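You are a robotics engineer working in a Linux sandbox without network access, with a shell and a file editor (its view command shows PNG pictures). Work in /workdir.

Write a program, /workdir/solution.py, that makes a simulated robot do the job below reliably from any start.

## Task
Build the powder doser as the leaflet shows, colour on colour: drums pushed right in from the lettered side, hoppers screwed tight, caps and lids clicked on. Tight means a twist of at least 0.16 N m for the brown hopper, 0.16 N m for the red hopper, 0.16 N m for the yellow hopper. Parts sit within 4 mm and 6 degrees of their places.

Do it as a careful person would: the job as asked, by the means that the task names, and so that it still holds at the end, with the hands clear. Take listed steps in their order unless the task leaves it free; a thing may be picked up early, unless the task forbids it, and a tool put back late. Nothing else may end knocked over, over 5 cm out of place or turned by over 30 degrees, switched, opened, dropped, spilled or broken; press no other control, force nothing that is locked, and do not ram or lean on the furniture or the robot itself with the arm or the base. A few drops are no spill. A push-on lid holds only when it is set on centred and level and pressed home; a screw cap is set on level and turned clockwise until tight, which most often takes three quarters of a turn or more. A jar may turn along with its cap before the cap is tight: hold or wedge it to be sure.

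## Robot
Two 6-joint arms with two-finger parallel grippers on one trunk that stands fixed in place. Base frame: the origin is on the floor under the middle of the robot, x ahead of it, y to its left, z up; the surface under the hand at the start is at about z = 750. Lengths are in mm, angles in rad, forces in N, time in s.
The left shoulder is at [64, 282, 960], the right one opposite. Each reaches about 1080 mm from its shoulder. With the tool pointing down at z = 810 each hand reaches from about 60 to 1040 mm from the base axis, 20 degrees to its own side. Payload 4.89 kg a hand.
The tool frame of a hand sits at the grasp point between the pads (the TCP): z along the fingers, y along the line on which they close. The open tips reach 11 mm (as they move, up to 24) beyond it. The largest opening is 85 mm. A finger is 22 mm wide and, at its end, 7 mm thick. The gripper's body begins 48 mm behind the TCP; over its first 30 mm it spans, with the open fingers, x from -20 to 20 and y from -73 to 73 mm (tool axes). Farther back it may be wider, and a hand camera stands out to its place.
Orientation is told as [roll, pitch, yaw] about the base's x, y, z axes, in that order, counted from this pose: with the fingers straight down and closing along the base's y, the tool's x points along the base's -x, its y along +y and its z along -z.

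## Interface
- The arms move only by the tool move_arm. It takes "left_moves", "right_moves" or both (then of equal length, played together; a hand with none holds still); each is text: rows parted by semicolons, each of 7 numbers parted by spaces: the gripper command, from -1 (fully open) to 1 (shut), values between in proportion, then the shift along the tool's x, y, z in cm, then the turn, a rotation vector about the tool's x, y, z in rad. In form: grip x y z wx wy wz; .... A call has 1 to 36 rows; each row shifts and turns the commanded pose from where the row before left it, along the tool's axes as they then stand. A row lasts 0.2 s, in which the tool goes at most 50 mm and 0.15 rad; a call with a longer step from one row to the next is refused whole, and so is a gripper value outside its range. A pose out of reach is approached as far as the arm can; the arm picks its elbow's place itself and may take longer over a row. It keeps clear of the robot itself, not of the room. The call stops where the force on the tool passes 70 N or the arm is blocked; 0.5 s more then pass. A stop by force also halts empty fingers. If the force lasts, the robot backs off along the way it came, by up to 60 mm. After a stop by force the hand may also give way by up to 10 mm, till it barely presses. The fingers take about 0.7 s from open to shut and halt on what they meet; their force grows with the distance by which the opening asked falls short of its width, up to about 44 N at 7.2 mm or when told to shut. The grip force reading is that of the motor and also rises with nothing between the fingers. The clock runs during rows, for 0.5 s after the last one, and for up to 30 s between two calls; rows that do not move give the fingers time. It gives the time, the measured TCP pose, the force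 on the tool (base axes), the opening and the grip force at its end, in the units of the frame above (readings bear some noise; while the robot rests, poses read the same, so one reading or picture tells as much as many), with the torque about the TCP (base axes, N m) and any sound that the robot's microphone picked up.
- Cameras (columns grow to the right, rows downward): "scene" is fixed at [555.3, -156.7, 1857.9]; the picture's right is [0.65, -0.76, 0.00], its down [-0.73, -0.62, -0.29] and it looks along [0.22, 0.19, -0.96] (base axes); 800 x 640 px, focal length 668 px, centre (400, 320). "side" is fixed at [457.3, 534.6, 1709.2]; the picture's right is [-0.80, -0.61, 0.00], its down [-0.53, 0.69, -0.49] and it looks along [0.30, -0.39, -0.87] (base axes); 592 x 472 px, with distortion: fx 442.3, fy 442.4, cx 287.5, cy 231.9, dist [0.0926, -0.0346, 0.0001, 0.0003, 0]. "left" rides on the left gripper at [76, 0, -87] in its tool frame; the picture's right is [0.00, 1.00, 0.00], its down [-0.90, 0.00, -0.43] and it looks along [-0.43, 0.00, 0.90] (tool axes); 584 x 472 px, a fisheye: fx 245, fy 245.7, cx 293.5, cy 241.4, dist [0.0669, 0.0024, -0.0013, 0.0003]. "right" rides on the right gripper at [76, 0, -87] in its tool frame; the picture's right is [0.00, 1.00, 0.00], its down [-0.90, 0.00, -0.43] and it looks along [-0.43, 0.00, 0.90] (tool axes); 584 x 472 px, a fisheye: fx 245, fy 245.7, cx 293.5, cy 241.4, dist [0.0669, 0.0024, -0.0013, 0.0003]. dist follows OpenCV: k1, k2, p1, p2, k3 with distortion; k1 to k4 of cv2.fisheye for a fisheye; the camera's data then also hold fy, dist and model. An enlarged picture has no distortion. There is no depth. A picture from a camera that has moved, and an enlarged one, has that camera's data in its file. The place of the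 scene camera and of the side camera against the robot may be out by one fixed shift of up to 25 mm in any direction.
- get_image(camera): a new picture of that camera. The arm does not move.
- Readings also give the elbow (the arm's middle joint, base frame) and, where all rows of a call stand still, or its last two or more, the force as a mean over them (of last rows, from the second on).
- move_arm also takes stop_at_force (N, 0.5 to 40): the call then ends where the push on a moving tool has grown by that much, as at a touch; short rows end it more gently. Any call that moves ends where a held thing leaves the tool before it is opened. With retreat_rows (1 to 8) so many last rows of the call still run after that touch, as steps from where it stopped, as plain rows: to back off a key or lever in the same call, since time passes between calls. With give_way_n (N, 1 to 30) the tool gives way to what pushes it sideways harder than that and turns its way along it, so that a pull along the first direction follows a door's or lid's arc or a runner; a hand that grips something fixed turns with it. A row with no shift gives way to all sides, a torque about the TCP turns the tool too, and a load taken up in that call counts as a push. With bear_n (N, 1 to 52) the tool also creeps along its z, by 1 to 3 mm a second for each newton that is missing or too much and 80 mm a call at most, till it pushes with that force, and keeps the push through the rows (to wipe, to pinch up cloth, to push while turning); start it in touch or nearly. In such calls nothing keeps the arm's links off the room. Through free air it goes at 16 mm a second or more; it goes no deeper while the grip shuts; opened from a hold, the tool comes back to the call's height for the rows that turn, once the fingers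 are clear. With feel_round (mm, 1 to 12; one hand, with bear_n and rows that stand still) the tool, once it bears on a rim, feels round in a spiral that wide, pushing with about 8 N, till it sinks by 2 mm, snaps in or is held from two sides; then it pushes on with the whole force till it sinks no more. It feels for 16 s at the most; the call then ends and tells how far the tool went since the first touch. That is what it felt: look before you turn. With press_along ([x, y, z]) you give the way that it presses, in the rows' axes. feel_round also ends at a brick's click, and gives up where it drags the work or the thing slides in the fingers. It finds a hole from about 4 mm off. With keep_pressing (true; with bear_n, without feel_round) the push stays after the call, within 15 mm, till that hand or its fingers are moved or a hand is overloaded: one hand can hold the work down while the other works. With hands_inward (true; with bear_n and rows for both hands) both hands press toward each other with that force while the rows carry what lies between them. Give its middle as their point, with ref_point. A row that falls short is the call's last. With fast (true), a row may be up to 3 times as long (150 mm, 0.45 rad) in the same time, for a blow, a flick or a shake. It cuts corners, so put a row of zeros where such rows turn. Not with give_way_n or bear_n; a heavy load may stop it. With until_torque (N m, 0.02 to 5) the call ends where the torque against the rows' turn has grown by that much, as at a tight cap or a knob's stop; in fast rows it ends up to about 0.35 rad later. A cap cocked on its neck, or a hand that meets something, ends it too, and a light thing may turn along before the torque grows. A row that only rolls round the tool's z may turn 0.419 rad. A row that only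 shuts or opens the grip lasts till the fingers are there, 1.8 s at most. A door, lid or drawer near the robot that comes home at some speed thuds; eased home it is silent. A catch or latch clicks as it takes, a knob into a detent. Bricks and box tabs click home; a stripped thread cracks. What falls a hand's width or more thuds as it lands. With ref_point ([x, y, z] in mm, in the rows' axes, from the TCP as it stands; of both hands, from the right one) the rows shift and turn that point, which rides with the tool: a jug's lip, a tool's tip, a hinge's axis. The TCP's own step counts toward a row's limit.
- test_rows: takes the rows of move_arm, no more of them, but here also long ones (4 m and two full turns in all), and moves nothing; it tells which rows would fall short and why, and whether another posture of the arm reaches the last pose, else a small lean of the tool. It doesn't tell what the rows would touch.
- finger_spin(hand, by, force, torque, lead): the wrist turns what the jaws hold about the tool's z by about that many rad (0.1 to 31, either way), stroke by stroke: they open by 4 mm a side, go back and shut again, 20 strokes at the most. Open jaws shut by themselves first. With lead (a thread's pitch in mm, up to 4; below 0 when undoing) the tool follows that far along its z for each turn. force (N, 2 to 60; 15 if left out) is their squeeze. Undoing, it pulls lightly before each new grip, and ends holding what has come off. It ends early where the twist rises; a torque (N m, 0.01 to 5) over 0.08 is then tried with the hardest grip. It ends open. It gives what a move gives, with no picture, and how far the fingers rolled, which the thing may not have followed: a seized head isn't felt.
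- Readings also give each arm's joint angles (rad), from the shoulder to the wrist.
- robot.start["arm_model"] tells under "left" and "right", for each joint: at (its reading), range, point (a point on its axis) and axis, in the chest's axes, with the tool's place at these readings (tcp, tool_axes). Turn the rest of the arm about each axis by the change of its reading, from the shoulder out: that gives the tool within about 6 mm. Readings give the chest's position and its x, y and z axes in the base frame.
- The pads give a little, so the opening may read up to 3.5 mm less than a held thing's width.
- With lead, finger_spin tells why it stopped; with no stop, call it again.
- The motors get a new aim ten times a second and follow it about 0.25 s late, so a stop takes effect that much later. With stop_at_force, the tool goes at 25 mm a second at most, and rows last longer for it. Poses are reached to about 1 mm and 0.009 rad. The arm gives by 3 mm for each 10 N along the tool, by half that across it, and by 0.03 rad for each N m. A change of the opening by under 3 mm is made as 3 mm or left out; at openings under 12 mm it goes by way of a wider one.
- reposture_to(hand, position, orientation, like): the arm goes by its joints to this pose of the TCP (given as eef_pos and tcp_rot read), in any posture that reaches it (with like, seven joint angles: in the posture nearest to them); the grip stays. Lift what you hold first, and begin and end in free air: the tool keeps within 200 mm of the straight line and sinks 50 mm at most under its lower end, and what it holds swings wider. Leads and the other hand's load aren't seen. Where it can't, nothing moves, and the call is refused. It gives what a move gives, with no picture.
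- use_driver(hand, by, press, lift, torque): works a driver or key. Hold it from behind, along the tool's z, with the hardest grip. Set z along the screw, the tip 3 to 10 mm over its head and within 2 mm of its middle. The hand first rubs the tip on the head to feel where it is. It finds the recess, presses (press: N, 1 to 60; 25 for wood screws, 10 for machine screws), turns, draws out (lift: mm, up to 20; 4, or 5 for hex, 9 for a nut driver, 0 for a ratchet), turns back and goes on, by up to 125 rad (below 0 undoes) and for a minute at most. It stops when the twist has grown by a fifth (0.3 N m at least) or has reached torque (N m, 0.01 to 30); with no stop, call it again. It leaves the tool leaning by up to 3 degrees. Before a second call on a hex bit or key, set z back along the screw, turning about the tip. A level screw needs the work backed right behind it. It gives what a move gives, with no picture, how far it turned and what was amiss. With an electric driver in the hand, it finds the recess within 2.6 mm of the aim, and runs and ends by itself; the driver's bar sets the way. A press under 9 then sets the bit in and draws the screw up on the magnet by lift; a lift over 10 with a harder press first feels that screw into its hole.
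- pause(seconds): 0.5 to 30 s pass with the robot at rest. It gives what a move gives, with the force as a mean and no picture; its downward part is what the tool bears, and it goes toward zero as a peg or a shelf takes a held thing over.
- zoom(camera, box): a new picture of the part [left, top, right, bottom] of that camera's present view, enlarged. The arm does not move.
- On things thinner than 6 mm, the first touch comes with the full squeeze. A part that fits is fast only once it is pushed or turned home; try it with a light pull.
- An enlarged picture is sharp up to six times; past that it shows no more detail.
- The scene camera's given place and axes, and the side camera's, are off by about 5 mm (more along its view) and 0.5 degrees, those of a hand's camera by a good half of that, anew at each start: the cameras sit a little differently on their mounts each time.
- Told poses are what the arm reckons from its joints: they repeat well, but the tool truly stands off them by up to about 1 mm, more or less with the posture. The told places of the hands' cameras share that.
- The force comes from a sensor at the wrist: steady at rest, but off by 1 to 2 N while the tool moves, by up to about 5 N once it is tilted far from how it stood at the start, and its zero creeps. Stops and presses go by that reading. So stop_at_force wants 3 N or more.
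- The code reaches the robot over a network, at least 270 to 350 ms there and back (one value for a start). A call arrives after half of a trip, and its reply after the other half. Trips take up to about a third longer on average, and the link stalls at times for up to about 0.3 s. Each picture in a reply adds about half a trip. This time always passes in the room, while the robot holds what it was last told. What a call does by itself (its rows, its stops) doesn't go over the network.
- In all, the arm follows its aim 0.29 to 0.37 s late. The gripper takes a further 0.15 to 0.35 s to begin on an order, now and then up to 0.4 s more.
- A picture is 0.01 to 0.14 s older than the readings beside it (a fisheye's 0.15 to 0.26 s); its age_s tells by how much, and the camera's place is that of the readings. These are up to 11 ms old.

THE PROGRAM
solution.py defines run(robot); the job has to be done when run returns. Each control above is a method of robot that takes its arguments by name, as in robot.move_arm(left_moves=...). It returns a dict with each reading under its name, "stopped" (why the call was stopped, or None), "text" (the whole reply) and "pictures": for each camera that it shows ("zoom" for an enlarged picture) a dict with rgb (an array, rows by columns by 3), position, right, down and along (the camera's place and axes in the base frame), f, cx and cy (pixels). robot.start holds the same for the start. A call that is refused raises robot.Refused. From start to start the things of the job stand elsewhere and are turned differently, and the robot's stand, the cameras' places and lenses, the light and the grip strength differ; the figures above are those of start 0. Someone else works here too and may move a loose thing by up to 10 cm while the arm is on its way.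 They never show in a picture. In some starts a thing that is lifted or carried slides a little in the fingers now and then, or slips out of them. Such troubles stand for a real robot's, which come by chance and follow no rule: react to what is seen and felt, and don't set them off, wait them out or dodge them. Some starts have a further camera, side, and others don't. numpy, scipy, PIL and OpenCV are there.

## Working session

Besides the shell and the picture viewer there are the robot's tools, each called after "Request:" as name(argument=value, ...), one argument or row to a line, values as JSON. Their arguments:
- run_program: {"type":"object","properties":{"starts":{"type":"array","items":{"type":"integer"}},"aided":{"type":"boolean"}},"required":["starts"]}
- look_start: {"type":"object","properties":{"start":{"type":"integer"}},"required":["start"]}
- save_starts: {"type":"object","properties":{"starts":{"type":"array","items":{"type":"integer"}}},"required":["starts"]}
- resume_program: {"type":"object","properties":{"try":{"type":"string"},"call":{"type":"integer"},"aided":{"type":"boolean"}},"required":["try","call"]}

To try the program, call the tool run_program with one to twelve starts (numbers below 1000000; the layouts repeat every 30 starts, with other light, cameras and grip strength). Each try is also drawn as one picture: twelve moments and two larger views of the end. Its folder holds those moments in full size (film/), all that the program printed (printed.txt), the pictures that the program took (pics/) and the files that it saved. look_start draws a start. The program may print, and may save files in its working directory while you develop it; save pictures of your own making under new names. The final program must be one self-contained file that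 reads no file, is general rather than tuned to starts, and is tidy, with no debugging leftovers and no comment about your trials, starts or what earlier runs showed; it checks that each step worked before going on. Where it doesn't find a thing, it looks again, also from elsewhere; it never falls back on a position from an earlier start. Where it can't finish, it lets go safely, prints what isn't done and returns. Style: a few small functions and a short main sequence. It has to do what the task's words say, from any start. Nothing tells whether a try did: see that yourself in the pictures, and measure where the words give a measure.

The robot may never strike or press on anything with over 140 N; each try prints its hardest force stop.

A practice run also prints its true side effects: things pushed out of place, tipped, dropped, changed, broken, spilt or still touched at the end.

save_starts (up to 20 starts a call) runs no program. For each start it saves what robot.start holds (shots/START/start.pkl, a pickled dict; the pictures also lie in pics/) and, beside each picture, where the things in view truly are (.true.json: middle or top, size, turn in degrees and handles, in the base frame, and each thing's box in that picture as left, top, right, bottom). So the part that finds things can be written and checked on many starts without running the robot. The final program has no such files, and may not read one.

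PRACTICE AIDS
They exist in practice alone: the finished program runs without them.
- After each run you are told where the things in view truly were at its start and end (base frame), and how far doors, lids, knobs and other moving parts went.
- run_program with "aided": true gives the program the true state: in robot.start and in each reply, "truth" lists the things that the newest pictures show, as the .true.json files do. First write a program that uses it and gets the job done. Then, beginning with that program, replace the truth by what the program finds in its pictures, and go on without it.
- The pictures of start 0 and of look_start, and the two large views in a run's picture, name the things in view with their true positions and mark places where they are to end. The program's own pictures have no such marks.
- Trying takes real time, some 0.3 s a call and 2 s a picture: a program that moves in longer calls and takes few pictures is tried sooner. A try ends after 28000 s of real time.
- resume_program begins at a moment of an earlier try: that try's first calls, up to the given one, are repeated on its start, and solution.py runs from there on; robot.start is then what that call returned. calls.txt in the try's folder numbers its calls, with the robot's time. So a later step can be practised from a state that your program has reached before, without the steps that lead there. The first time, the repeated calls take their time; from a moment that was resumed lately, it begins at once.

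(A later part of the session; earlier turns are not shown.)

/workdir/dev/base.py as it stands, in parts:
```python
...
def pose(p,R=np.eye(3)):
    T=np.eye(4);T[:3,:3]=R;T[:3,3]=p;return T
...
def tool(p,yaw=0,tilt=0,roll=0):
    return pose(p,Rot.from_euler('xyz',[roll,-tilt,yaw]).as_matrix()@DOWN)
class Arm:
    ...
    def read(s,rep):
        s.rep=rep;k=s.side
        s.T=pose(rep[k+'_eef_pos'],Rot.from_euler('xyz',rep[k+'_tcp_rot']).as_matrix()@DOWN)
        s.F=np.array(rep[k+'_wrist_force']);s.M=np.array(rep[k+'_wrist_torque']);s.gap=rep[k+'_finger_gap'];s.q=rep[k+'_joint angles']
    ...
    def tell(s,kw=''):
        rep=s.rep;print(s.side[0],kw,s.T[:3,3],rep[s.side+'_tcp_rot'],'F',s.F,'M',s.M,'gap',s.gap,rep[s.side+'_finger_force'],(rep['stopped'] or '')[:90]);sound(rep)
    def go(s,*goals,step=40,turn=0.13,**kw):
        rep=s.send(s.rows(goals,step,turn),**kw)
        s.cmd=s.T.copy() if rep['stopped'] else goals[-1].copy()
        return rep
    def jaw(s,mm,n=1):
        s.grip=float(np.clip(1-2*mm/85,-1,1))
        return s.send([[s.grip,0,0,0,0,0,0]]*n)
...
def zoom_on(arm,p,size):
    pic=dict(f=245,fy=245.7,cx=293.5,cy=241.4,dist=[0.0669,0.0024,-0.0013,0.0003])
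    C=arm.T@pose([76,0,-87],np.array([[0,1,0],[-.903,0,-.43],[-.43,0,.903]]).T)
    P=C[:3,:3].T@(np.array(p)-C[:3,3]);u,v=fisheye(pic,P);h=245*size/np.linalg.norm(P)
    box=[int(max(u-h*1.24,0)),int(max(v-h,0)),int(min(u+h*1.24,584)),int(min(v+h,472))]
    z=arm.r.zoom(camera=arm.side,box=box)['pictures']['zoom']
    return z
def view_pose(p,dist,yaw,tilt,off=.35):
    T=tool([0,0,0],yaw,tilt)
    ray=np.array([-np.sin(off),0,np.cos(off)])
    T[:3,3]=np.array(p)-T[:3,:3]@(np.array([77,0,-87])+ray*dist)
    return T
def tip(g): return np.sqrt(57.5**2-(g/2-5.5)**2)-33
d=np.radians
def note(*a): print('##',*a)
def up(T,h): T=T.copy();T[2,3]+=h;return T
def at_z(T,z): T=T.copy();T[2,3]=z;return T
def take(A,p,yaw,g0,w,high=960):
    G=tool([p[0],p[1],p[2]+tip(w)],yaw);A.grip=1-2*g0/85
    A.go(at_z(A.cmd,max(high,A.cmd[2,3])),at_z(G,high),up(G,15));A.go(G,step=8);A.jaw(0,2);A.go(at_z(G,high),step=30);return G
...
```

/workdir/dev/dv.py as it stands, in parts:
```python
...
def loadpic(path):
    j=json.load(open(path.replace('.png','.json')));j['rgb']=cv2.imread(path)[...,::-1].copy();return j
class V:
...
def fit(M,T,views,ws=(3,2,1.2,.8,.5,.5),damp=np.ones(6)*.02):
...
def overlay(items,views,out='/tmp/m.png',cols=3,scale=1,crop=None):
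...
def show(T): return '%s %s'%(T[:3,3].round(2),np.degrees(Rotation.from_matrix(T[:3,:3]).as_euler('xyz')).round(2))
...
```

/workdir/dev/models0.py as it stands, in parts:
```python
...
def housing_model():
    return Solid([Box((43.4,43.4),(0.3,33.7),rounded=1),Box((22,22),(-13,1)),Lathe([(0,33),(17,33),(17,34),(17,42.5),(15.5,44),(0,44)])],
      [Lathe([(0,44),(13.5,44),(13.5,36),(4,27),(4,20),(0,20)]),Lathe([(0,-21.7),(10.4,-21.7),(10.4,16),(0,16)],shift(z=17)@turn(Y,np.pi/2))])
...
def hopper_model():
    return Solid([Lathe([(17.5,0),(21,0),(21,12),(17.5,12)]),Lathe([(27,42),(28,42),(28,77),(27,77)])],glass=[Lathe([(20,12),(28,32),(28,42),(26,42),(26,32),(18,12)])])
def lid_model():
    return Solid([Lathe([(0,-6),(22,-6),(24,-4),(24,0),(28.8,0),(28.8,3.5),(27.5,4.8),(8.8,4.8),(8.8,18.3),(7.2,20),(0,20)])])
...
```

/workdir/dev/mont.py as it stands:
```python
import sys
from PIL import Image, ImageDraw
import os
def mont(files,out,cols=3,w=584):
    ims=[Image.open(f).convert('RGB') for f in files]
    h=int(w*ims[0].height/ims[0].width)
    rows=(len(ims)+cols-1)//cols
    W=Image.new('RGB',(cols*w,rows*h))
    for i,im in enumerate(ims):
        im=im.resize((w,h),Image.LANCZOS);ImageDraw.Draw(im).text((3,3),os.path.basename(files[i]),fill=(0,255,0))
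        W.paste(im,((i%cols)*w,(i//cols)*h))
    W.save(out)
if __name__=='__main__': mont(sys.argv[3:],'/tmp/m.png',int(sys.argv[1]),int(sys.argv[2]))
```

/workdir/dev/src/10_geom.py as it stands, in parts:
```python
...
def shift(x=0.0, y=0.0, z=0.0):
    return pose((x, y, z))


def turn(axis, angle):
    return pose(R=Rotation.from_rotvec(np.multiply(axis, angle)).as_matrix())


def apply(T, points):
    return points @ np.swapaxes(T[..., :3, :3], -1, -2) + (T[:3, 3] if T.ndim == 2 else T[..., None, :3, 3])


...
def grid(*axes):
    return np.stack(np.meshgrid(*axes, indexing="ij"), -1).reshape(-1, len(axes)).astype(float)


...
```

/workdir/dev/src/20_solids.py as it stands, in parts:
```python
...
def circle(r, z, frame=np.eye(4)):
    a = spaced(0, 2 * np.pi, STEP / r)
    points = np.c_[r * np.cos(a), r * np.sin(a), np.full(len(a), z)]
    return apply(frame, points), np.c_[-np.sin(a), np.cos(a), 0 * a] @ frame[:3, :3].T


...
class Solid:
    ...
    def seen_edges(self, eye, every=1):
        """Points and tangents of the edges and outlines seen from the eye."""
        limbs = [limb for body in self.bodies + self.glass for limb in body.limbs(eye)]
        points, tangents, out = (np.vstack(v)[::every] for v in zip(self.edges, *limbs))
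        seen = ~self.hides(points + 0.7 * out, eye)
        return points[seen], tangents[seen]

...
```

Request:
resume_program(
  try="runs/015_start14",
  call=190,
  aided=true,
)

```text
start 14: the program ran to its end; ended at 460 s after 10 calls; force stops 0; side effects: doser bridge is still touched; doser hopper brown is still touched; picture: runs/017_start14/film.png
truly, at the start (base frame, mm): doser plinth middle [695.0, 50.0, 758.0], turned -90.0 degrees; doser bridge middle [819.0, 44.0, 758.0], turned -87.0 degrees; beech upright middle [818.0, 268.0, 813.0], turned -88.0 degrees; beech upright middle [805.0, -165.0, 813.0], turned -90.0 degrees; portion cup middle [618.0, 272.0, 778.0], turned -88.0 degrees; brown valve housing middle [557.0, 160.0, 779.0], turned 74.0 degrees; dosing drum middle [616.0, 357.0, 776.0], turned -88.0 degrees; portion cup middle [525.0, 267.0, 768.0], turned -13.0 degrees; red valve housing middle [587.0, -52.0, 779.0], turned 40.0 degrees; dosing drum middle [574.0, -186.0, 771.0], turned 61.0 degrees; portion cup middle [869.0, -239.0, 768.0], turned -56.0 degrees; yellow valve housing middle [879.0, -320.0, 779.0], turned 29.0 degrees; dosing drum middle [605.0, -295.0, 776.0], turned -90.0 degrees; black locking cap middle [833.0, 360.0, 768.0], turned 143.0 degrees; black locking cap middle [782.0, -263.0, 768.0], turned -58.0 degrees; brown hopper middle [871.0, 460.0, 782.0], turned -20.0 degrees
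truly, at the end (base frame, mm): doser plinth middle [695.0, 50.0, 758.0], turned -90.0 degrees; doser bridge middle [696.0, 50.0, 844.0], turned -90.0 degrees; beech upright middle [696.0, 195.0, 809.0], turned -90.0 degrees; beech upright middle [695.0, -95.0, 809.0], turned -90.0 degrees; portion cup middle [696.0, 49.0, 774.0], turned -89.0 degrees; brown valve housing middle [696.0, 135.0, 866.0], turned -94.0 degrees; dosing drum middle [684.0, 136.0, 869.0], turned -94.0 degrees; portion cup middle [694.0, 134.0, 774.0], turned -13.0 degrees; red valve housing middle [587.0, -52.0, 779.0], turned 40.0 degrees; dosing drum middle [574.0, -186.0, 771.0], turned 61.0 degrees; portion cup middle [695.0, -35.0, 774.0], turned -56.0 degrees; yellow valve housing middle [879.0, -320.0, 779.0], turned 29.0 degrees; dosing drum middle [605.0, -295.0, 776.0], turned -90.0 degrees; black locking cap middle [696.0, 195.0, 861.0], turned 148.0 degrees; black locking cap middle [695.0, -95.0, 861.0], turned -59.0 degrees; brown hopper middle [696.0, 135.0, 925.0], turned 87.0 degrees
l  [695.8 134.7 966. ] [-0.009, 0.002, 0.006] F [-0.3 -0.2  0.5] M [-0.29  0.04  0.01] gap 55.7 33.9 
   TEXT ['taken']
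    [('housing', [695.0, 135.0, 866.0], -90.0, 1), (' hopper', [695.0, 134.0, 930.0], -89.0, 1)]
l spin [696.1 135.8 965.2] [-0.002, 0.002, -0.899] F [0.2 0.5 0.1] M [-0.09  0.02  0.02] gap 69.1 0.1 
   TEXT ['fingers rolled: 3.002', 'strokes: 3']
413.1
    [('housing', [696.0, 135.0, 866.0], -92.0, 0), (' hopper', [696.0, 135.0, 928.0], 99.0, 0)]
l spin [696.8 134.9 963.9] [-0.011, 0.005, -0.124] F [-0.1  0.4  0.1] M [-0.06 -0.03  0.02] gap 70.4 0.1 the twist at the wrist rose to the torque asked for
   TEXT ['fingers rolled: 6.458', 'strokes: 5', 'stopped: the twist at the wrist rose to the torque asked for']
452.6
    [('housing', [696.0, 135.0, 866.0], -89.0, 0), (' hopper', [696.0, 135.0, 925.0], 92.0, 0)]
l  [696.8 134.9 964. ] [-0.011, 0.007, -0.124] F [-0.4  0.6 -0.1] M [-0.14 -0.09  0.  ] gap 56.3 34.9 
l  [696.9 134.9 964. ] [-0.011, 0.005, -0.162] F [ 0.3  0.9 -0.3] M [-0.1   0.02  0.02] gap 56.3 34.9 
l  [697. 135. 964.] [-0.011, 0.006, -0.194] F [ 0.5  0.3 -0.2] M [-0.08 -0.02  0.36] gap 56.3 34.5 
l  [697.1 135.  964.2] [-0.01, 0.005, -0.216] F [0.5 0.4 0.1] M [-0.08  0.02  0.82] gap 56.3 34.4 
    [('housing', [696.0, 135.0, 866.0], -94.0, 0), (' hopper', [696.0, 135.0, 925.0], 87.0, 0)]
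```

```bash
cd /workdir
tail -1 runs/017_start14/calls.txt
cat > /tmp/e8.py <<'EOF'
def run(robot):
    L=Arm(robot,'left');R=Arm(robot,'right')
    def st():
        t=robot.get_image(camera='left')['truth'];print('   ',[(x['name'][-7:],x['centre'],x['yaw'],x['tilt']) for x in t if x['name'] in('brown hopper','brown valve housing','doser plinth')])
    L.jaw(72);L.go(tool([696,135,1060]));R.jaw(72);R.go(at_z(R.cmd,1000));R.go(tool([520,-300,1050]));st()
    take(L,[719.8,358.3,773],0,45,18,high=1060);L.tell()
    if L.gap<10: return
    # lid disc bottom is 7 below the tip
    G=tool([696,135,964+7+tip(18)],0)
    L.go(at_z(G,1060),up(G,20));L.go(up(G,12),step=4);zoom_on(L,[696,135,964],50)
    for h in (6,4,2,0,-2,-4):
        L.go(up(G,h),step=2);L.tell(h)
        if L.F[2]>6: break
    L.jaw(40);L.go(up(G,40));L.go(view_pose([696,135,964],170,0,1.0));L.go(L.cmd);zoom_on(L,[696,135,950],60)
    L.go(up(G,40));L.jaw(0)
    G=tool([696,135,964+20+tip(0)],0);L.go(up(G,8),step=5)
    L.go(up(G,-20),step=2,stop_at_force=5)
    for i in range(8):
        L.go(up(L.cmd,-2.5));L.tell()
        if L.F[2]>40: break
    L.go(up(G,40));L.jaw(85);L.go(view_pose([696,135,964],170,0,1.0));L.go(L.cmd);zoom_on(L,[696,135,950],60);st()
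    L.go(tool([560,200,1060]))
    note('plinth');L.jaw(0);G=tool([620,50,756+tip(0)],d(90));L.go(at_z(G,1060),G)
    for x in (630,636,645): L.go(tool([x,50,G[2,3]],d(90)),step=3);L.tell()
    L.go(tool([600,50,G[2,3]],d(90)));L.go(at_z(L.cmd,1060));st()
EOF
cat dev/base.py /tmp/e8.py > solution.py
```

```text
200 460.0 s get_image
```

Request:
resume_program(
  try="runs/017_start14",
  call=200,
  aided=true,
)

```text
start 14: the program ran to its end; ended at 542 s after 48 calls; force stops 2, the hardest at 88 N; side effects: none; picture: runs/018_start14/film.png
truly, at the start (base frame, mm): doser plinth middle [695.0, 50.0, 758.0], turned -90.0 degrees; doser bridge middle [819.0, 44.0, 758.0], turned -87.0 degrees; beech upright middle [818.0, 268.0, 813.0], turned -88.0 degrees; beech upright middle [805.0, -165.0, 813.0], turned -90.0 degrees; portion cup middle [618.0, 272.0, 778.0], turned -88.0 degrees; brown valve housing middle [557.0, 160.0, 779.0], turned 74.0 degrees; dosing drum middle [616.0, 357.0, 776.0], turned -88.0 degrees; portion cup middle [525.0, 267.0, 768.0], turned -13.0 degrees; red valve housing middle [587.0, -52.0, 779.0], turned 40.0 degrees; dosing drum middle [574.0, -186.0, 771.0], turned 61.0 degrees; portion cup middle [869.0, -239.0, 768.0], turned -56.0 degrees; yellow valve housing middle [879.0, -320.0, 779.0], turned 29.0 degrees; dosing drum middle [605.0, -295.0, 776.0], turned -90.0 degrees; black locking cap middle [833.0, 360.0, 768.0], turned 143.0 degrees; black locking cap middle [782.0, -263.0, 768.0], turned -58.0 degrees; brown hopper middle [871.0, 460.0, 782.0], turned -20.0 degrees
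truly, at the end (base frame, mm): doser plinth middle [695.0, 50.0, 758.0], turned -90.0 degrees; doser bridge middle [801.0, 54.0, 783.0], turned -86.0 degrees; beech upright middle [756.0, 196.0, 792.0], turned -86.0 degrees; beech upright middle [778.0, -93.0, 788.0], turned -86.0 degrees; portion cup middle [696.0, 49.0, 774.0], turned -89.0 degrees; brown valve housing middle [821.0, 140.0, 782.0], turned -87.0 degrees; dosing drum middle [824.0, 140.0, 794.0], turned -42.0 degrees; portion cup middle [694.0, 134.0, 774.0], turned -13.0 degrees; red valve housing middle [587.0, -52.0, 779.0], turned 40.0 degrees; dosing drum middle [574.0, -186.0, 771.0], turned 61.0 degrees; portion cup middle [695.0, -35.0, 774.0], turned -56.0 degrees; yellow valve housing middle [879.0, -320.0, 779.0], turned 29.0 degrees; dosing drum middle [605.0, -295.0, 776.0], turned -90.0 degrees; black locking cap middle [806.0, 200.0, 783.0], turned 77.0 degrees; black locking cap middle [829.0, -89.0, 779.0], turned -92.0 degrees; brown hopper middle [880.0, 144.0, 780.0], turned 93.0 degrees
.04  0.02] gap 17.6 34.6 
l 2 [ 695.9  134.7 1000.9] [0.0, 0.0, -0.026] F [-0.8  0.9  8.2] M [-0.08  0.12  0.02] gap 17.6 34.6 
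l {'stop_at_force': 5} [ 695.7  134.5 1012.6] [-0.002, 0.0, -0.026] F [0.1 0.8 1.1] M [-0.12  0.01  0.  ] gap 0.0 23.6 stopped in row 5 (left hand): the force on the tool changed by as much as was asked; the c
l  [ 696.   134.6 1012.4] [-0.002, -0.001, -0.026] F [0.5 1.2 5.6] M [-0.08  0.1   0.  ] gap 0.0 25.3 
l  [ 696.1  134.8 1012.3] [-0.002, -0.001, -0.026] F [-0.6  1.5  9.8] M [-0.11  0.05  0.01] gap 0.0 25.1 
l  [ 696.3  134.9 1012.4] [-0.002, -0.004, -0.026] F [-1.   1.4 13.6] M [-0.1   0.11 -0.01] gap 0.0 24.9 
l  [ 695.9  135.  1012.3] [-0.003, -0.005, -0.026] F [-0.1  0.8 19.3] M [-0.11  0.13  0.01] gap 0.0 24.4 
l  [ 696.2  134.9 1012.2] [-0.003, -0.005, -0.026] F [-0.9  1.3 23.5] M [-0.07  0.25  0.01] gap 0.0 24.5 
l  [ 696.4  134.8 1012.2] [-0.003, -0.005, -0.026] F [-1.6  1.7 29.3] M [-0.08  0.27  0.01] gap 0.0 25.4 
l  [ 696.1  134.9 1012.1] [-0.003, -0.007, -0.026] F [-1.1  1.5 33. ] M [-0.11  0.28  0.01] gap 0.0 25.0 
l  [ 696.5  134.8 1012.1] [-0.003, -0.007, -0.026] F [-2.5  2.1 39.2] M [-0.08  0.35  0.01] gap 0.0 25.3 
    [(' plinth', [695.0, 50.0, 758.0], -90.0, 0), ('housing', [696.0, 134.0, 866.0], -92.0, 0), (' hopper', [696.0, 134.0, 925.0], 89.0, 0)]
## plinth
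l {} [619.8  50.2 807.1] [0.002, -0.01, 1.567] F [-4.2  1.7  3.6] M [-0.19 -0.4   0.03] gap 6.4 0.0 stopped in row 20 (left hand): the force on the tool passed its limit at 81 N (the reading
   TEXT ['stops so far: 1, the hardest at 81 N']
l  [627.6  48.5 801.9] [-0.11, 0.016, 1.573] F [-27.5   4.4  44.5] M [-0.25 -3.4   0.07] gap 0.0 0.4 
   TEXT ['stops so far: 1, the hardest at 81 N']
l  [632.9  48.  804.1] [-0.117, 0.017, 1.573] F [-27.2   4.7  48. ] M [-0.3  -3.55  0.11] gap 0.3 1.3 
   TEXT ['stops so far: 1, the hardest at 81 N']
l {} [639.1  49.6 789.2] [-0.086, 0.007, 1.576] F [-2.   1.4  5. ] M [-0.09 -0.04  0.02] gap 0.0 0.1 stopped in row 3 (left hand): the force on the tool passed its limit at 88 N (the readings
   TEXT ['stops so far: 2, the hardest at 88 N']
l  [639.1  49.6 789.2] [-0.086, 0.007, 1.576] F [-2.   1.4  5. ] M [-0.09 -0.04  0.02] gap 0.0 0.1 stopped in row 3 (left hand): the force on the tool passed its limit at 88 N (the readings
   TEXT ['stops so far: 2, the hardest at 88 N']
    [(' plinth', [695.0, 50.0, 758.0], -90.0, 0), ('housing', [821.0, 140.0, 782.0], -87.0, 93), (' hopper', [880.0, 144.0, 780.0], 93.0, 93)]
```

```bash
cd /workdir && R=$(ls -d runs/* | tail -1); tail -1 $R/calls.txt; head -6 $R/printed.txt | cut -c1-200; python3 dev/mont.py 3 400 $R/pics/*zoom.png
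```

```text
248 542.1 s get_image
    [(' plinth', [695.0, 50.0, 758.0], -90.0, 0), ('housing', [696.0, 135.0, 866.0], -92.0, 0), (' hopper', [696.0, 135.0, 925.0], 89.0, 0)]
l  [ 725.4  357.2 1059.6] [0.0, 0.0, -0.026] F [ 0.   0.8 -0.5] M [-0.15  0.    0.  ] gap 17.6 34.7 
l 6 [ 695.9  134.8 1001. ] [0.0, -0.001, -0.026] F [-0.1  0.7  0.5] M [-0.11  0.    0.02] gap 17.6 34.8 
l 4 [ 695.9  134.8 1000.9] [0.0, 0.0, -0.026] F [-0.4  0.8  3.9] M [-0.09  0.04  0.02] gap 17.6 34.6 
l 2 [ 695.9  134.7 1000.9] [0.0, 0.0, -0.026] F [-0.8  0.9  8.2] M [-0.08  0.12  0.02] gap 17.6 34.6 
l {'stop_at_force': 5} [ 695.7  134.5 1012.6] [-0.002, 0.0, -0.026] F [0.1 0.8 1.1] M [-0.12  0.01  0.  ] gap 0.0 23.6 stopped in row 5 (left hand): the force on the tool changed by as much as was ask
```

View /tmp/m.png

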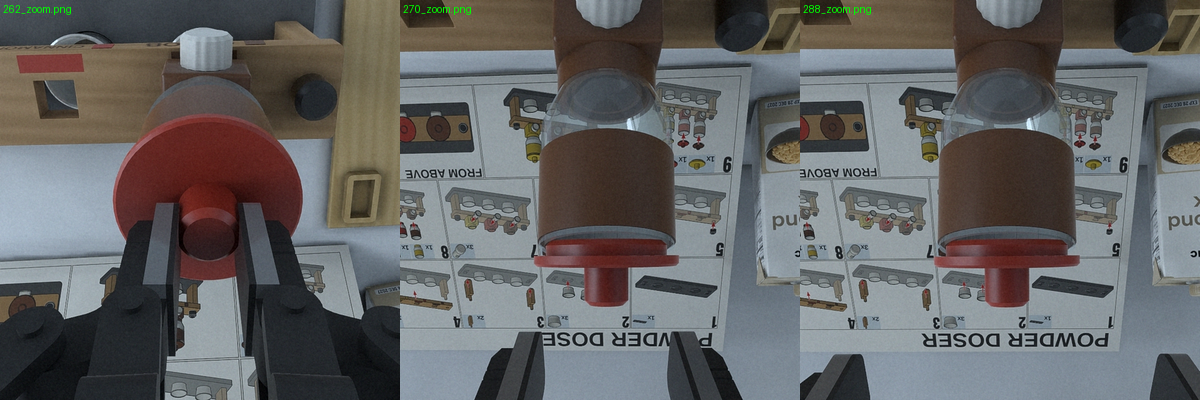

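```bash
cd /workdir
cat > /tmp/f.py <<'EOF'
exec(open('dev/dv.py').read());exec(open('dev/models0.py').read())
im=cv2.imread('runs/011_start14/pics/174_left.png');cv2.imwrite('/tmp/m.png',im)
mount=pickle.load(open('/tmp/mountL.pkl','rb'))
L=lid_model();H=hopper_model();Ho=housing_model()
for n in (270,288):
    v=V(f'runs/018_start14/pics/{n}_zoom.png',mount)
    Th=fit(H,shift(696,134.5,886),[v],damp=np.array([50,.02,.02,5,5,5]));Tl=fit(L,shift(696,134.5,969),[v],damp=np.array([50,.02,.02,.5,.5,5]))
    print(show(Th),'|',show(Tl))
for f in sorted(glob.glob('runs/004_start14/pics/*zoom.json')):
    j=json.load(open(f));C=pose(j['position'],np.c_[j['right'],j['down'],j['along']]);r=C[:3,:3]@np.array([(292-j['cx'])/j['f'],(292-j['cy'])/j['f'],1]);p=C[:3,3]+r*(772-C[2,3])/r[2]
    if p[1]>380: print(f[-13:],p.round())
EOF
python3 /tmp/f.py
```

```text
[696.   135.29 885.79] [-0.05  0.37  0.  ] | [696.   135.83 967.88] [0.18 0.64 0.  ]
[695.99 135.16 885.84] [ 0.05  0.54 -0.  ] | [696.   135.22 967.91] [-0.11  0.73  0.  ]
071_zoom.json [874. 460. 772.]
073_zoom.json [879. 459. 772.]
076_zoom.json [873. 464. 772.]
```

View /tmp/m.png

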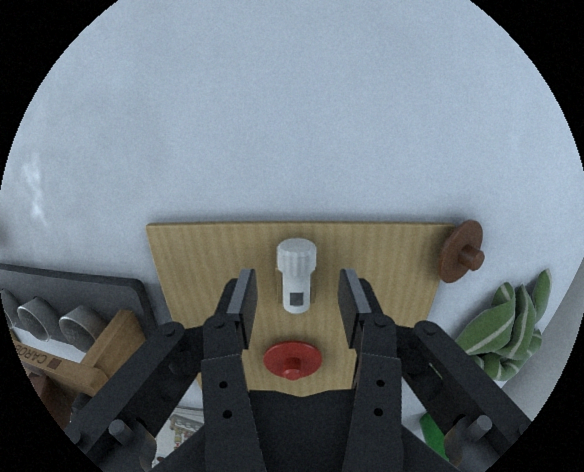

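```bash
cd /workdir && cat >> dev/dv.py <<'EOF'
class VF(V):
    def __init__(s,path,mount=np.eye(4)):
        super().__init__(path,mount);j=loadpic(path);s.k=j['dist'];s.ff=np.array([j['f'],j['fy']])
    def project(s,P):
        q=apply(inv(s.C),P);h=np.hypot(q[...,0],q[...,1]);th=np.arctan2(h,q[...,2]);k=s.k
        r=th*(1+k[0]*th**2+k[1]*th**4+k[2]*th**6+k[3]*th**8)/np.maximum(h,1e-9)
        return s.ff*q[...,:2]*r[...,None]+s.c
EOF
cat > /tmp/f.py <<'EOF'
exec(open('dev/dv.py').read());exec(open('dev/models0.py').read())
mount=pickle.load(open('/tmp/mountL.pkl','rb'))
vs=[VF(f,mount) for f in ('runs/011_start14/pics/174_left.png','runs/015_start14/pics/193_left.png','shots/14/pics/000_left.png','runs/015_start14/pics/202_left.png')]
P=grid(np.arange(540,680,1),np.arange(400,520,1),[764]);p=P[norm(vs[0].project(P)-[461,251],axis=1).argmin()];print(p)
L=lid_model();T=fit(L,pose(p),vs,ws=(8,6,4,3,2,1.5,1),damp=np.array([.02,.02,.02,.02,.02,5]));print(show(T),T[:3,2])
ims=[]
for v in vs:
    im=cv2.resize(v.rgb,None,fx=4,fy=4,interpolation=cv2.INTER_CUBIC);p,t=L.seen_edges(apply(inv(T),v.C[:3,3]));U=(v.project(apply(T,p))+.5)*4
    for u in U: cv2.circle(im,tuple(u.astype(int)),1,(0,255,0),-1)
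    ims.append(cv2.getRectSubPix(im,(280,280),tuple(U.mean(0))))
cv2.imwrite('/tmp/m.png',np.hstack(ims)[...,::-1])
EOF
python3 /tmp/f.py
```

```text
[597. 496. 764.]
[597.85 494.67 761.59] [-16.89  -1.77  -0.13] [-0.02895049  0.29058651  0.95641066]
```

```bash
cd /workdir && cat > /tmp/e8.py <<'EOF'
def run(robot):
    L=Arm(robot,'left');R=Arm(robot,'right')
    def st():
        t=robot.get_image(camera='left')['truth'];print('   ',[(x['name'][-7:],x['centre'],x['yaw'],x['tilt']) for x in t if x['name'] in('brown hopper','brown valve housing','doser plinth')])
    L.jaw(72);L.go(tool([696,135,1060]));R.jaw(72);R.go(at_z(R.cmd,1000));R.go(tool([520,-300,1050]));st()
    lid=pose([597.85,494.67,761.0],Rot.from_euler('xyz',[-16.89,-1.77,0],degrees=True).as_matrix())
    G=lid@tool([0,0,7+tip(18)]);L.grip=1-2*45/85
    L.go(at_z(G,1060),G@pose([0,0,-40]));L.go(G,step=5,stop_at_force=6);L.jaw(0,2);L.go(up(G,100),step=20);L.go(tool([600,400,1060]));L.tell()
    if L.gap<10: return
    G=tool([696,135,964+7+tip(18)],0)
    L.go(at_z(G,1060),up(G,20));L.go(up(G,12),step=4);zoom_on(L,[696,135,964],50)
    for h in (6,4,2,0,-2,-4):
        L.go(up(G,h),step=2);L.tell(h)
        if L.F[2]>6: break
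    L.jaw(40);L.go(up(G,40));L.go(view_pose([696,135,964],170,0,1.0));L.go(L.cmd);zoom_on(L,[696,135,950],60)
    L.go(up(G,40));L.jaw(0)
    G=tool([696,135,964+20+tip(0)],0);L.go(up(G,8),step=5)
    L.go(up(G,-20),step=2,stop_at_force=5)
    for i in range(12):
        L.go(up(L.cmd,-3));L.tell()
        if L.F[2]>52 or 'heard' in L.rep['text']: break
    L.go(up(G,40));L.jaw(85);L.go(view_pose([696,135,964],170,0,1.0));L.go(L.cmd);zoom_on(L,[696,135,950],60);st()
    L.go(tool([560,200,1060]))
    note('plinth');L.jaw(0)
    def P(x): T=tool([0,0,0],0,.8);T[:3,3]=np.array([x,92,761])-T[:3,2]*tip(0);return T
    L.go(at_z(P(600),900));L.go(P(615),step=10,stop_at_force=8)
    for x in (628,632,636,640,646): 
        L.go(P(x),step=2,stop_at_force=15)
        if L.rep['stopped']: break
    L.go(P(600));L.go(at_z(L.cmd,1000));st()
EOF
cat dev/base.py /tmp/e8.py > solution.py
```

```text
(no output)
```

Request:
resume_program(
  try="runs/017_start14",
  call=200,
  aided=true,
)

```text
start 14: the program ran to its end; ended at 551 s after 54 calls; force stops 0; side effects: none; picture: runs/019_start14/film.png
truly, at the start (base frame, mm): doser plinth middle [695.0, 50.0, 758.0], turned -90.0 degrees; doser bridge middle [819.0, 44.0, 758.0], turned -87.0 degrees; beech upright middle [818.0, 268.0, 813.0], turned -88.0 degrees; beech upright middle [805.0, -165.0, 813.0], turned -90.0 degrees; portion cup middle [618.0, 272.0, 778.0], turned -88.0 degrees; brown valve housing middle [557.0, 160.0, 779.0], turned 74.0 degrees; dosing drum middle [616.0, 357.0, 776.0], turned -88.0 degrees; portion cup middle [525.0, 267.0, 768.0], turned -13.0 degrees; red valve housing middle [587.0, -52.0, 779.0], turned 40.0 degrees; dosing drum middle [574.0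, -186.0, 771.0], turned 61.0 degrees; portion cup middle [869.0, -239.0, 768.0], turned -56.0 degrees; yellow valve housing middle [879.0, -320.0, 779.0], turned 29.0 degrees; dosing drum middle [605.0, -295.0, 776.0], turned -90.0 degrees; black locking cap middle [833.0, 360.0, 768.0], turned 143.0 degrees; black locking cap middle [782.0, -263.0, 768.0], turned -58.0 degrees; brown hopper middle [871.0, 460.0, 782.0], turned -20.0 degrees
truly, at the end (base frame, mm): doser plinth middle [697.0, 50.0, 758.0], turned -91.0 degrees; doser bridge middle [698.0, 49.0, 844.0], turned -91.0 degrees; beech upright middle [699.0, 194.0, 809.0], turned -91.0 degrees; beech upright middle [696.0, -96.0, 809.0], turned -91.0 degrees; portion cup middle [698.0, 49.0, 774.0], turned -90.0 degrees; brown valve housing middle [699.0, 134.0, 866.0], turned -93.0 degrees; dosing drum middle [687.0, 135.0, 868.0], turned -93.0 degrees; portion cup middle [697.0, 134.0, 774.0], turned -14.0 degrees; red valve housing middle [587.0, -52.0, 779.0], turned 40.0 degrees; dosing drum middle [574.0, -186.0, 771.0], turned 61.0 degrees; portion cup middle [696.0, -35.0, 774.0], turned -57.0 degrees; yellow valve housing middle [879.0, -320.0, 779.0], turned 29.0 degrees; dosing drum middle [605.0, -295.0, 776.0], turned -90.0 degrees; black locking cap middle [699.0, 194.0, 861.0], turned 148.0 degrees; black locking cap middle [696.0, -96.0, 861.0], turned -60.0 degrees; brown hopper middle [699.0, 134.0, 925.0], turned 89.0 degrees
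4.8 
l 4 [ 696.1  134.6 1000.3] [0.002, -0.002, -0.024] F [0.  0.5 2.4] M [-0.06  0.03  0.03] gap 17.6 34.7 
l 2 [ 696.1  134.5 1000.2] [0.004, 0.0, -0.024] F [-0.3  0.6  6.5] M [-0.01  0.09  0.02] gap 17.6 34.7 
l {'stop_at_force': 5} [ 696.1  135.  1013.5] [0.0, 0.0, -0.025] F [0.1 0.8 1.3] M [-0.12  0.07  0.02] gap 0.0 24.6 stopped in row 5 (left hand): the force on the tool changed by as much as was asked; the c
l  [ 696.1  134.9 1013.3] [0.0, -0.002, -0.025] F [-0.2  0.8  5.5] M [-0.11  0.07  0.01] gap 0.0 25.2 
l  [ 696.2  134.9 1013.2] [-0.002, -0.002, -0.025] F [-1.   1.5 11.6] M [-0.16  0.11  0.02] gap 0.0 24.4 
l  [ 696.4  134.8 1013.1] [-0.002, -0.004, -0.024] F [-1.2  1.8 17.7] M [-0.14  0.22  0.01] gap 0.0 25.1 
l  [ 696.5  134.7 1013.1] [-0.002, -0.004, -0.024] F [-1.9  2.2 23.6] M [-0.15  0.27  0.02] gap 0.0 24.3 
l  [ 696.1  134.8 1013. ] [-0.003, -0.005, -0.023] F [-1.4  1.3 29.1] M [-0.1   0.25  0.04] gap 0.0 25.0 
l  [ 696.5  134.7 1013. ] [-0.003, -0.005, -0.023] F [-2.6  2.2 33.3] M [-0.11  0.28  0.04] gap 0.0 24.5 
l  [ 696.2  134.7 1012.5] [-0.003, -0.007, -0.022] F [-2.1  1.8 39.1] M [-0.1   0.34  0.04] gap 0.0 24.9 
l  [ 696.7  134.6 1012.4] [-0.003, -0.007, -0.022] F [-3.7  2.6 44.8] M [-0.09  0.37  0.05] gap 0.0 24.7 
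l  [ 696.4  134.6 1012.4] [-0.003, -0.011, -0.023] F [-3.1  2.2 50.7] M [-0.08  0.42  0.06] gap 0.0 25.1 
l  [ 696.4  134.6 1012.3] [-0.005, -0.011, -0.023] F [-3.3  2.3 56.2] M [-0.09  0.47  0.06] gap 0.0 24.9 
    [(' plinth', [695.0, 50.0, 758.0], -90.0, 0), ('housing', [696.0, 134.0, 866.0], -92.0, 0), (' hopper', [696.0, 134.0, 925.0], 89.0, 0)]
## plinth
l {'stop_at_force': 8} [597.6  91.8 777.9] [-0.002, -0.799, 0.0] F [-1.9  1.3 -1.1] M [-0.15 -0.33 -0.13] gap 0.0 28.4 
l {'stop_at_force': 15} [611.1  91.9 778.3] [-0.002, -0.799, 0.0] F [-2.3  1.1 -1.3] M [-0.13 -0.4  -0.1 ] gap 0.0 28.5 
l {'stop_at_force': 15} [614.5  91.8 778.1] [-0.002, -0.799, 0.0] F [-2.8  1.5 -1.1] M [-0.15 -0.41 -0.15] gap 0.0 27.5 
l {'stop_at_force': 15} [618.7  92.2 778.2] [-0.002, -0.799, 0.0] F [-2.9  1.5 -1.7] M [-0.16 -0.51 -0.16] gap 0.0 28.4 
l {'stop_at_force': 15} [620.3  91.9 779.2] [-0.002, -0.797, 0.0] F [-10.8   1.    0.9] M [-0.17 -0.35 -0.14] gap 0.0 24.9 
l {'stop_at_force': 15} [624.1  92.1 780.4] [0.0, -0.796, -0.002] F [-16.7   2.7   5.7] M [-0.11 -0.27 -0.11] gap 0.0 25.0 
    [(' plinth', [697.0, 50.0, 758.0], -91.0, 0), ('housing', [699.0, 134.0, 866.0], -93.0, 0), (' hopper', [699.0, 134.0, 925.0], 89.0, 0)]
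```

```bash
cd /workdir && R=$(ls -d runs/* | tail -1); tail -1 $R/calls.txt; head -12 $R/printed.txt | cut -c1-130; python3 dev/mont.py 3 400 $R/pics/*zoom.png
```

```text
254 551.1 s get_image
    [(' plinth', [695.0, 50.0, 758.0], -90.0, 0), ('housing', [696.0, 135.0, 866.0], -92.0, 0), (' hopper', [696.0, 135.0, 925.0],
l {'stop_at_force': 6} [607.3 505.9 790.2] [-0.292, -0.031, -0.023] F [0.3 1.  0.5] M [-0.14  0.04  0.01] gap 45.4 0.0 
l  [ 607.5  402.1 1059.5] [0.002, 0.0, -0.024] F [-0.1  0.9 -0.7] M [-0.16 -0.01  0.01] gap 17.6 35.0 
l 6 [ 696.3  134.6 1001.7] [0.0, -0.002, -0.024] F [ 0.1  0.8 -0.5] M [-0.13  0.    0.01] gap 17.6 34.8 
l 4 [ 696.1  134.6 1000.3] [0.002, -0.002, -0.024] F [0.  0.5 2.4] M [-0.06  0.03  0.03] gap 17.6 34.7 
l 2 [ 696.1  134.5 1000.2] [0.004, 0.0, -0.024] F [-0.3  0.6  6.5] M [-0.01  0.09  0.02] gap 17.6 34.7 
l {'stop_at_force': 5} [ 696.1  135.  1013.5] [0.0, 0.0, -0.025] F [0.1 0.8 1.3] M [-0.12  0.07  0.02] gap 0.0 24.6 stopped in row
l  [ 696.1  134.9 1013.3] [0.0, -0.002, -0.025] F [-0.2  0.8  5.5] M [-0.11  0.07  0.01] gap 0.0 25.2 
l  [ 696.2  134.9 1013.2] [-0.002, -0.002, -0.025] F [-1.   1.5 11.6] M [-0.16  0.11  0.02] gap 0.0 24.4 
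l  [ 696.4  134.8 1013.1] [-0.002, -0.004, -0.024] F [-1.2  1.8 17.7] M [-0.14  0.22  0.01] gap 0.0 25.1 
l  [ 696.5  134.7 1013.1] [-0.002, -0.004, -0.024] F [-1.9  2.2 23.6] M [-0.15  0.27  0.02] gap 0.0 24.3 
l  [ 696.1  134.8 1013. ] [-0.003, -0.005, -0.023] F [-1.4  1.3 29.1] M [-0.1   0.25  0.04] gap 0.0 25.0 
```

```bash
cd /workdir && ls runs/019_start14/pics/*zoom.png && cat > /tmp/f.py <<'EOF'
import cv2,glob,numpy as np
fs=sorted(glob.glob('runs/019_start14/pics/*zoom.png'))[1:]
ims=[cv2.resize(cv2.convertScaleAbs(cv2.imread(f)[300:460,170:430],alpha=1.7),None,fx=2.4,fy=2.4,interpolation=cv2.INTER_CUBIC) for f in fs]
a=np.hstack(ims)
fs=['runs/004_start14/pics/%s_zoom.png'%n for n in ('071','073','076')]
b=np.hstack([cv2.resize(cv2.convertScaleAbs(cv2.imread(f)[80:500,80:500],alpha=1.5),(416,416)) for f in fs])
cv2.imwrite('/tmp/m.png',np.vstack([a,b]))
EOF
python3 /tmp/f.py
```

```text
runs/019_start14/pics/264_zoom.png
runs/019_start14/pics/272_zoom.png
runs/019_start14/pics/292_zoom.png
```

View /tmp/m.png

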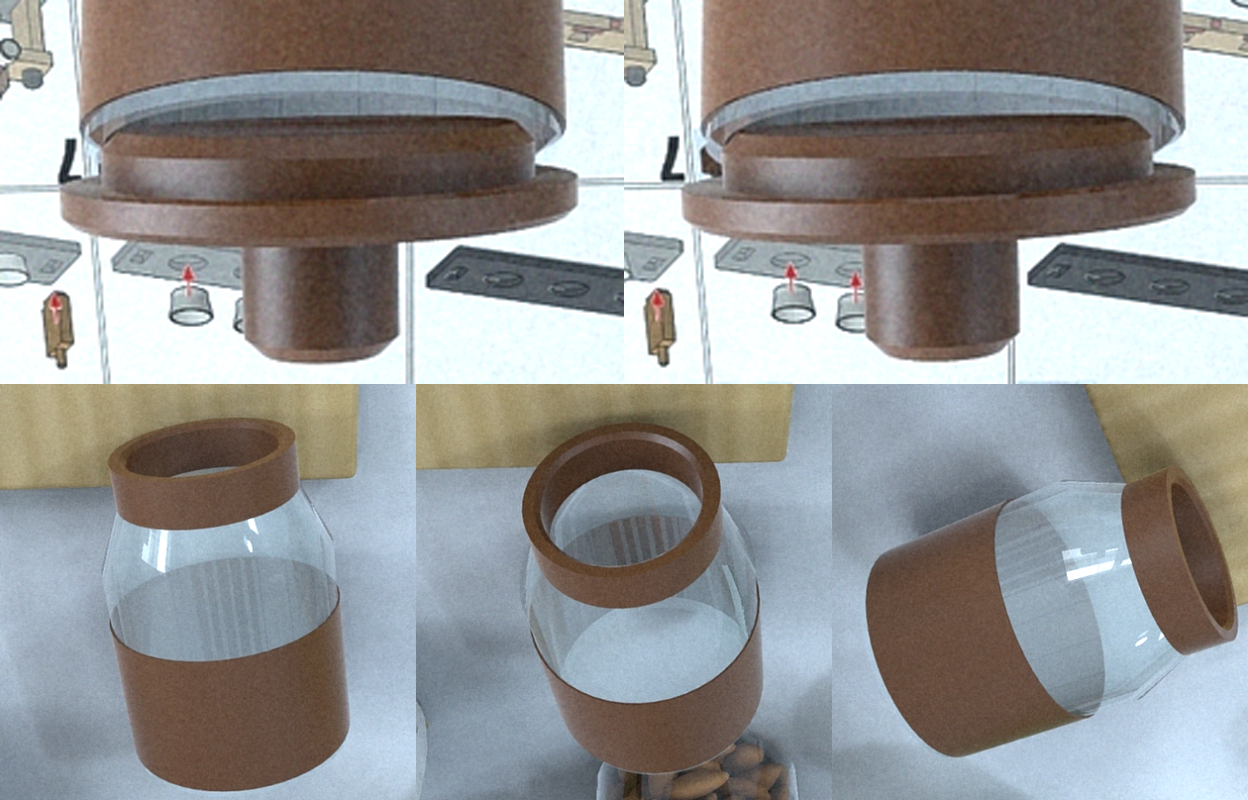

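```bash
cd /workdir && cat > /tmp/f.py <<'EOF'
exec(open('dev/dv.py').read());exec(open('dev/models0.py').read())
mount=pickle.load(open('/tmp/mountL.pkl','rb'))
L=lid_model();H=hopper_model()
vs=[V(f'runs/019_start14/pics/{n}_zoom.png',mount) for n in (264,272,292)]
print([v.C[:3,3].round() for v in vs],vs[1].C[:3,2])
Th=fit(H,shift(696,134.5,886),vs[2:],damp=np.array([50,.02,.02,5,5,5]));print(show(Th))
for tl in (0,.1,.2,.3):
    Tl=fit(L,shift(696,134.5,969)@turn(Y,tl),vs[2:],damp=np.array([.02,.02,.02,.02,.02,5]));print(show(Tl))
T0=fit(L,shift(696,134.5,976),vs[:1]);print('held',show(T0))
overlay([(H,Th),(L,Tl)],vs[2:],cols=1,scale=1.2,out='/tmp/a.png');overlay([(H,Th),(L,T0)],vs[:1],cols=1,scale=1.2,out='/tmp/b.png')
cv2.imwrite('/tmp/m.png',np.hstack([cv2.imread('/tmp/a.png'),cv2.imread('/tmp/b.png')]))
EOF
python3 /tmp/f.py
```

```text
[array([ 619.,  135., 1094.]), array([ 529.,  137., 1001.]), array([ 529.,  133., 1001.])] [ 0.99176499 -0.02210046 -0.12614981]
[695.98 135.38 886.76] [-0.03 -0.37 -0.  ]
[692.64 134.52 967.91] [-1.03  4.68 -0.02]
[696.48 135.12 967.81] [-1.37  6.69  0.  ]
[694.3  135.05 967.28] [-1.49 14.79 -0.02]
[695.52 134.43 968.29] [ 0.31 21.69  0.02]
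held [695.7  134.12 976.22] [-1.68 -0.96 -0.01]
```

View /tmp/m.png

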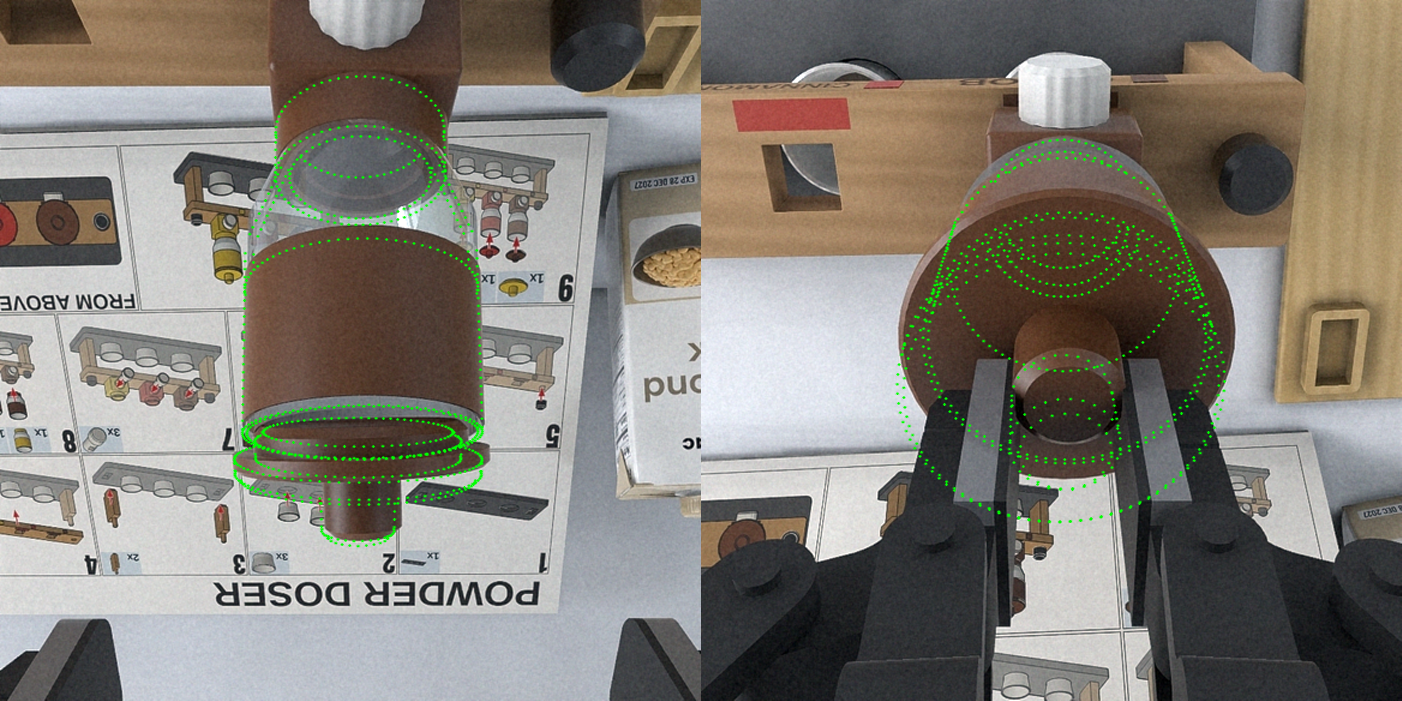

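```bash
cd /workdir
python3 - <<'EOF'
s=open('/tmp/e8.py').read()
s=s.replace("    G=tool([696,135,964+7+tip(18)],0)\n","""    zoom_on(L,L.T[:3,3]-[0,0,30],45)
    G=tool([500,380,763+tip(18)],0);L.go(up(G,25));L.go(up(G,-2),step=3,stop_at_force=4);L.jaw(45);L.go(G);L.jaw(0,2);L.go(up(G,100),step=20);zoom_on(L,L.T[:3,3]-[0,0,30],45);L.go(at_z(G,1060))
    G=tool([696,135,964+7+tip(18)],0)
""")
s=s[:s.index("    note('plinth')")]
open('/tmp/e8.py','w').write(s)
EOF
cat dev/base.py /tmp/e8.py > solution.py
```

```text
(no output)
```

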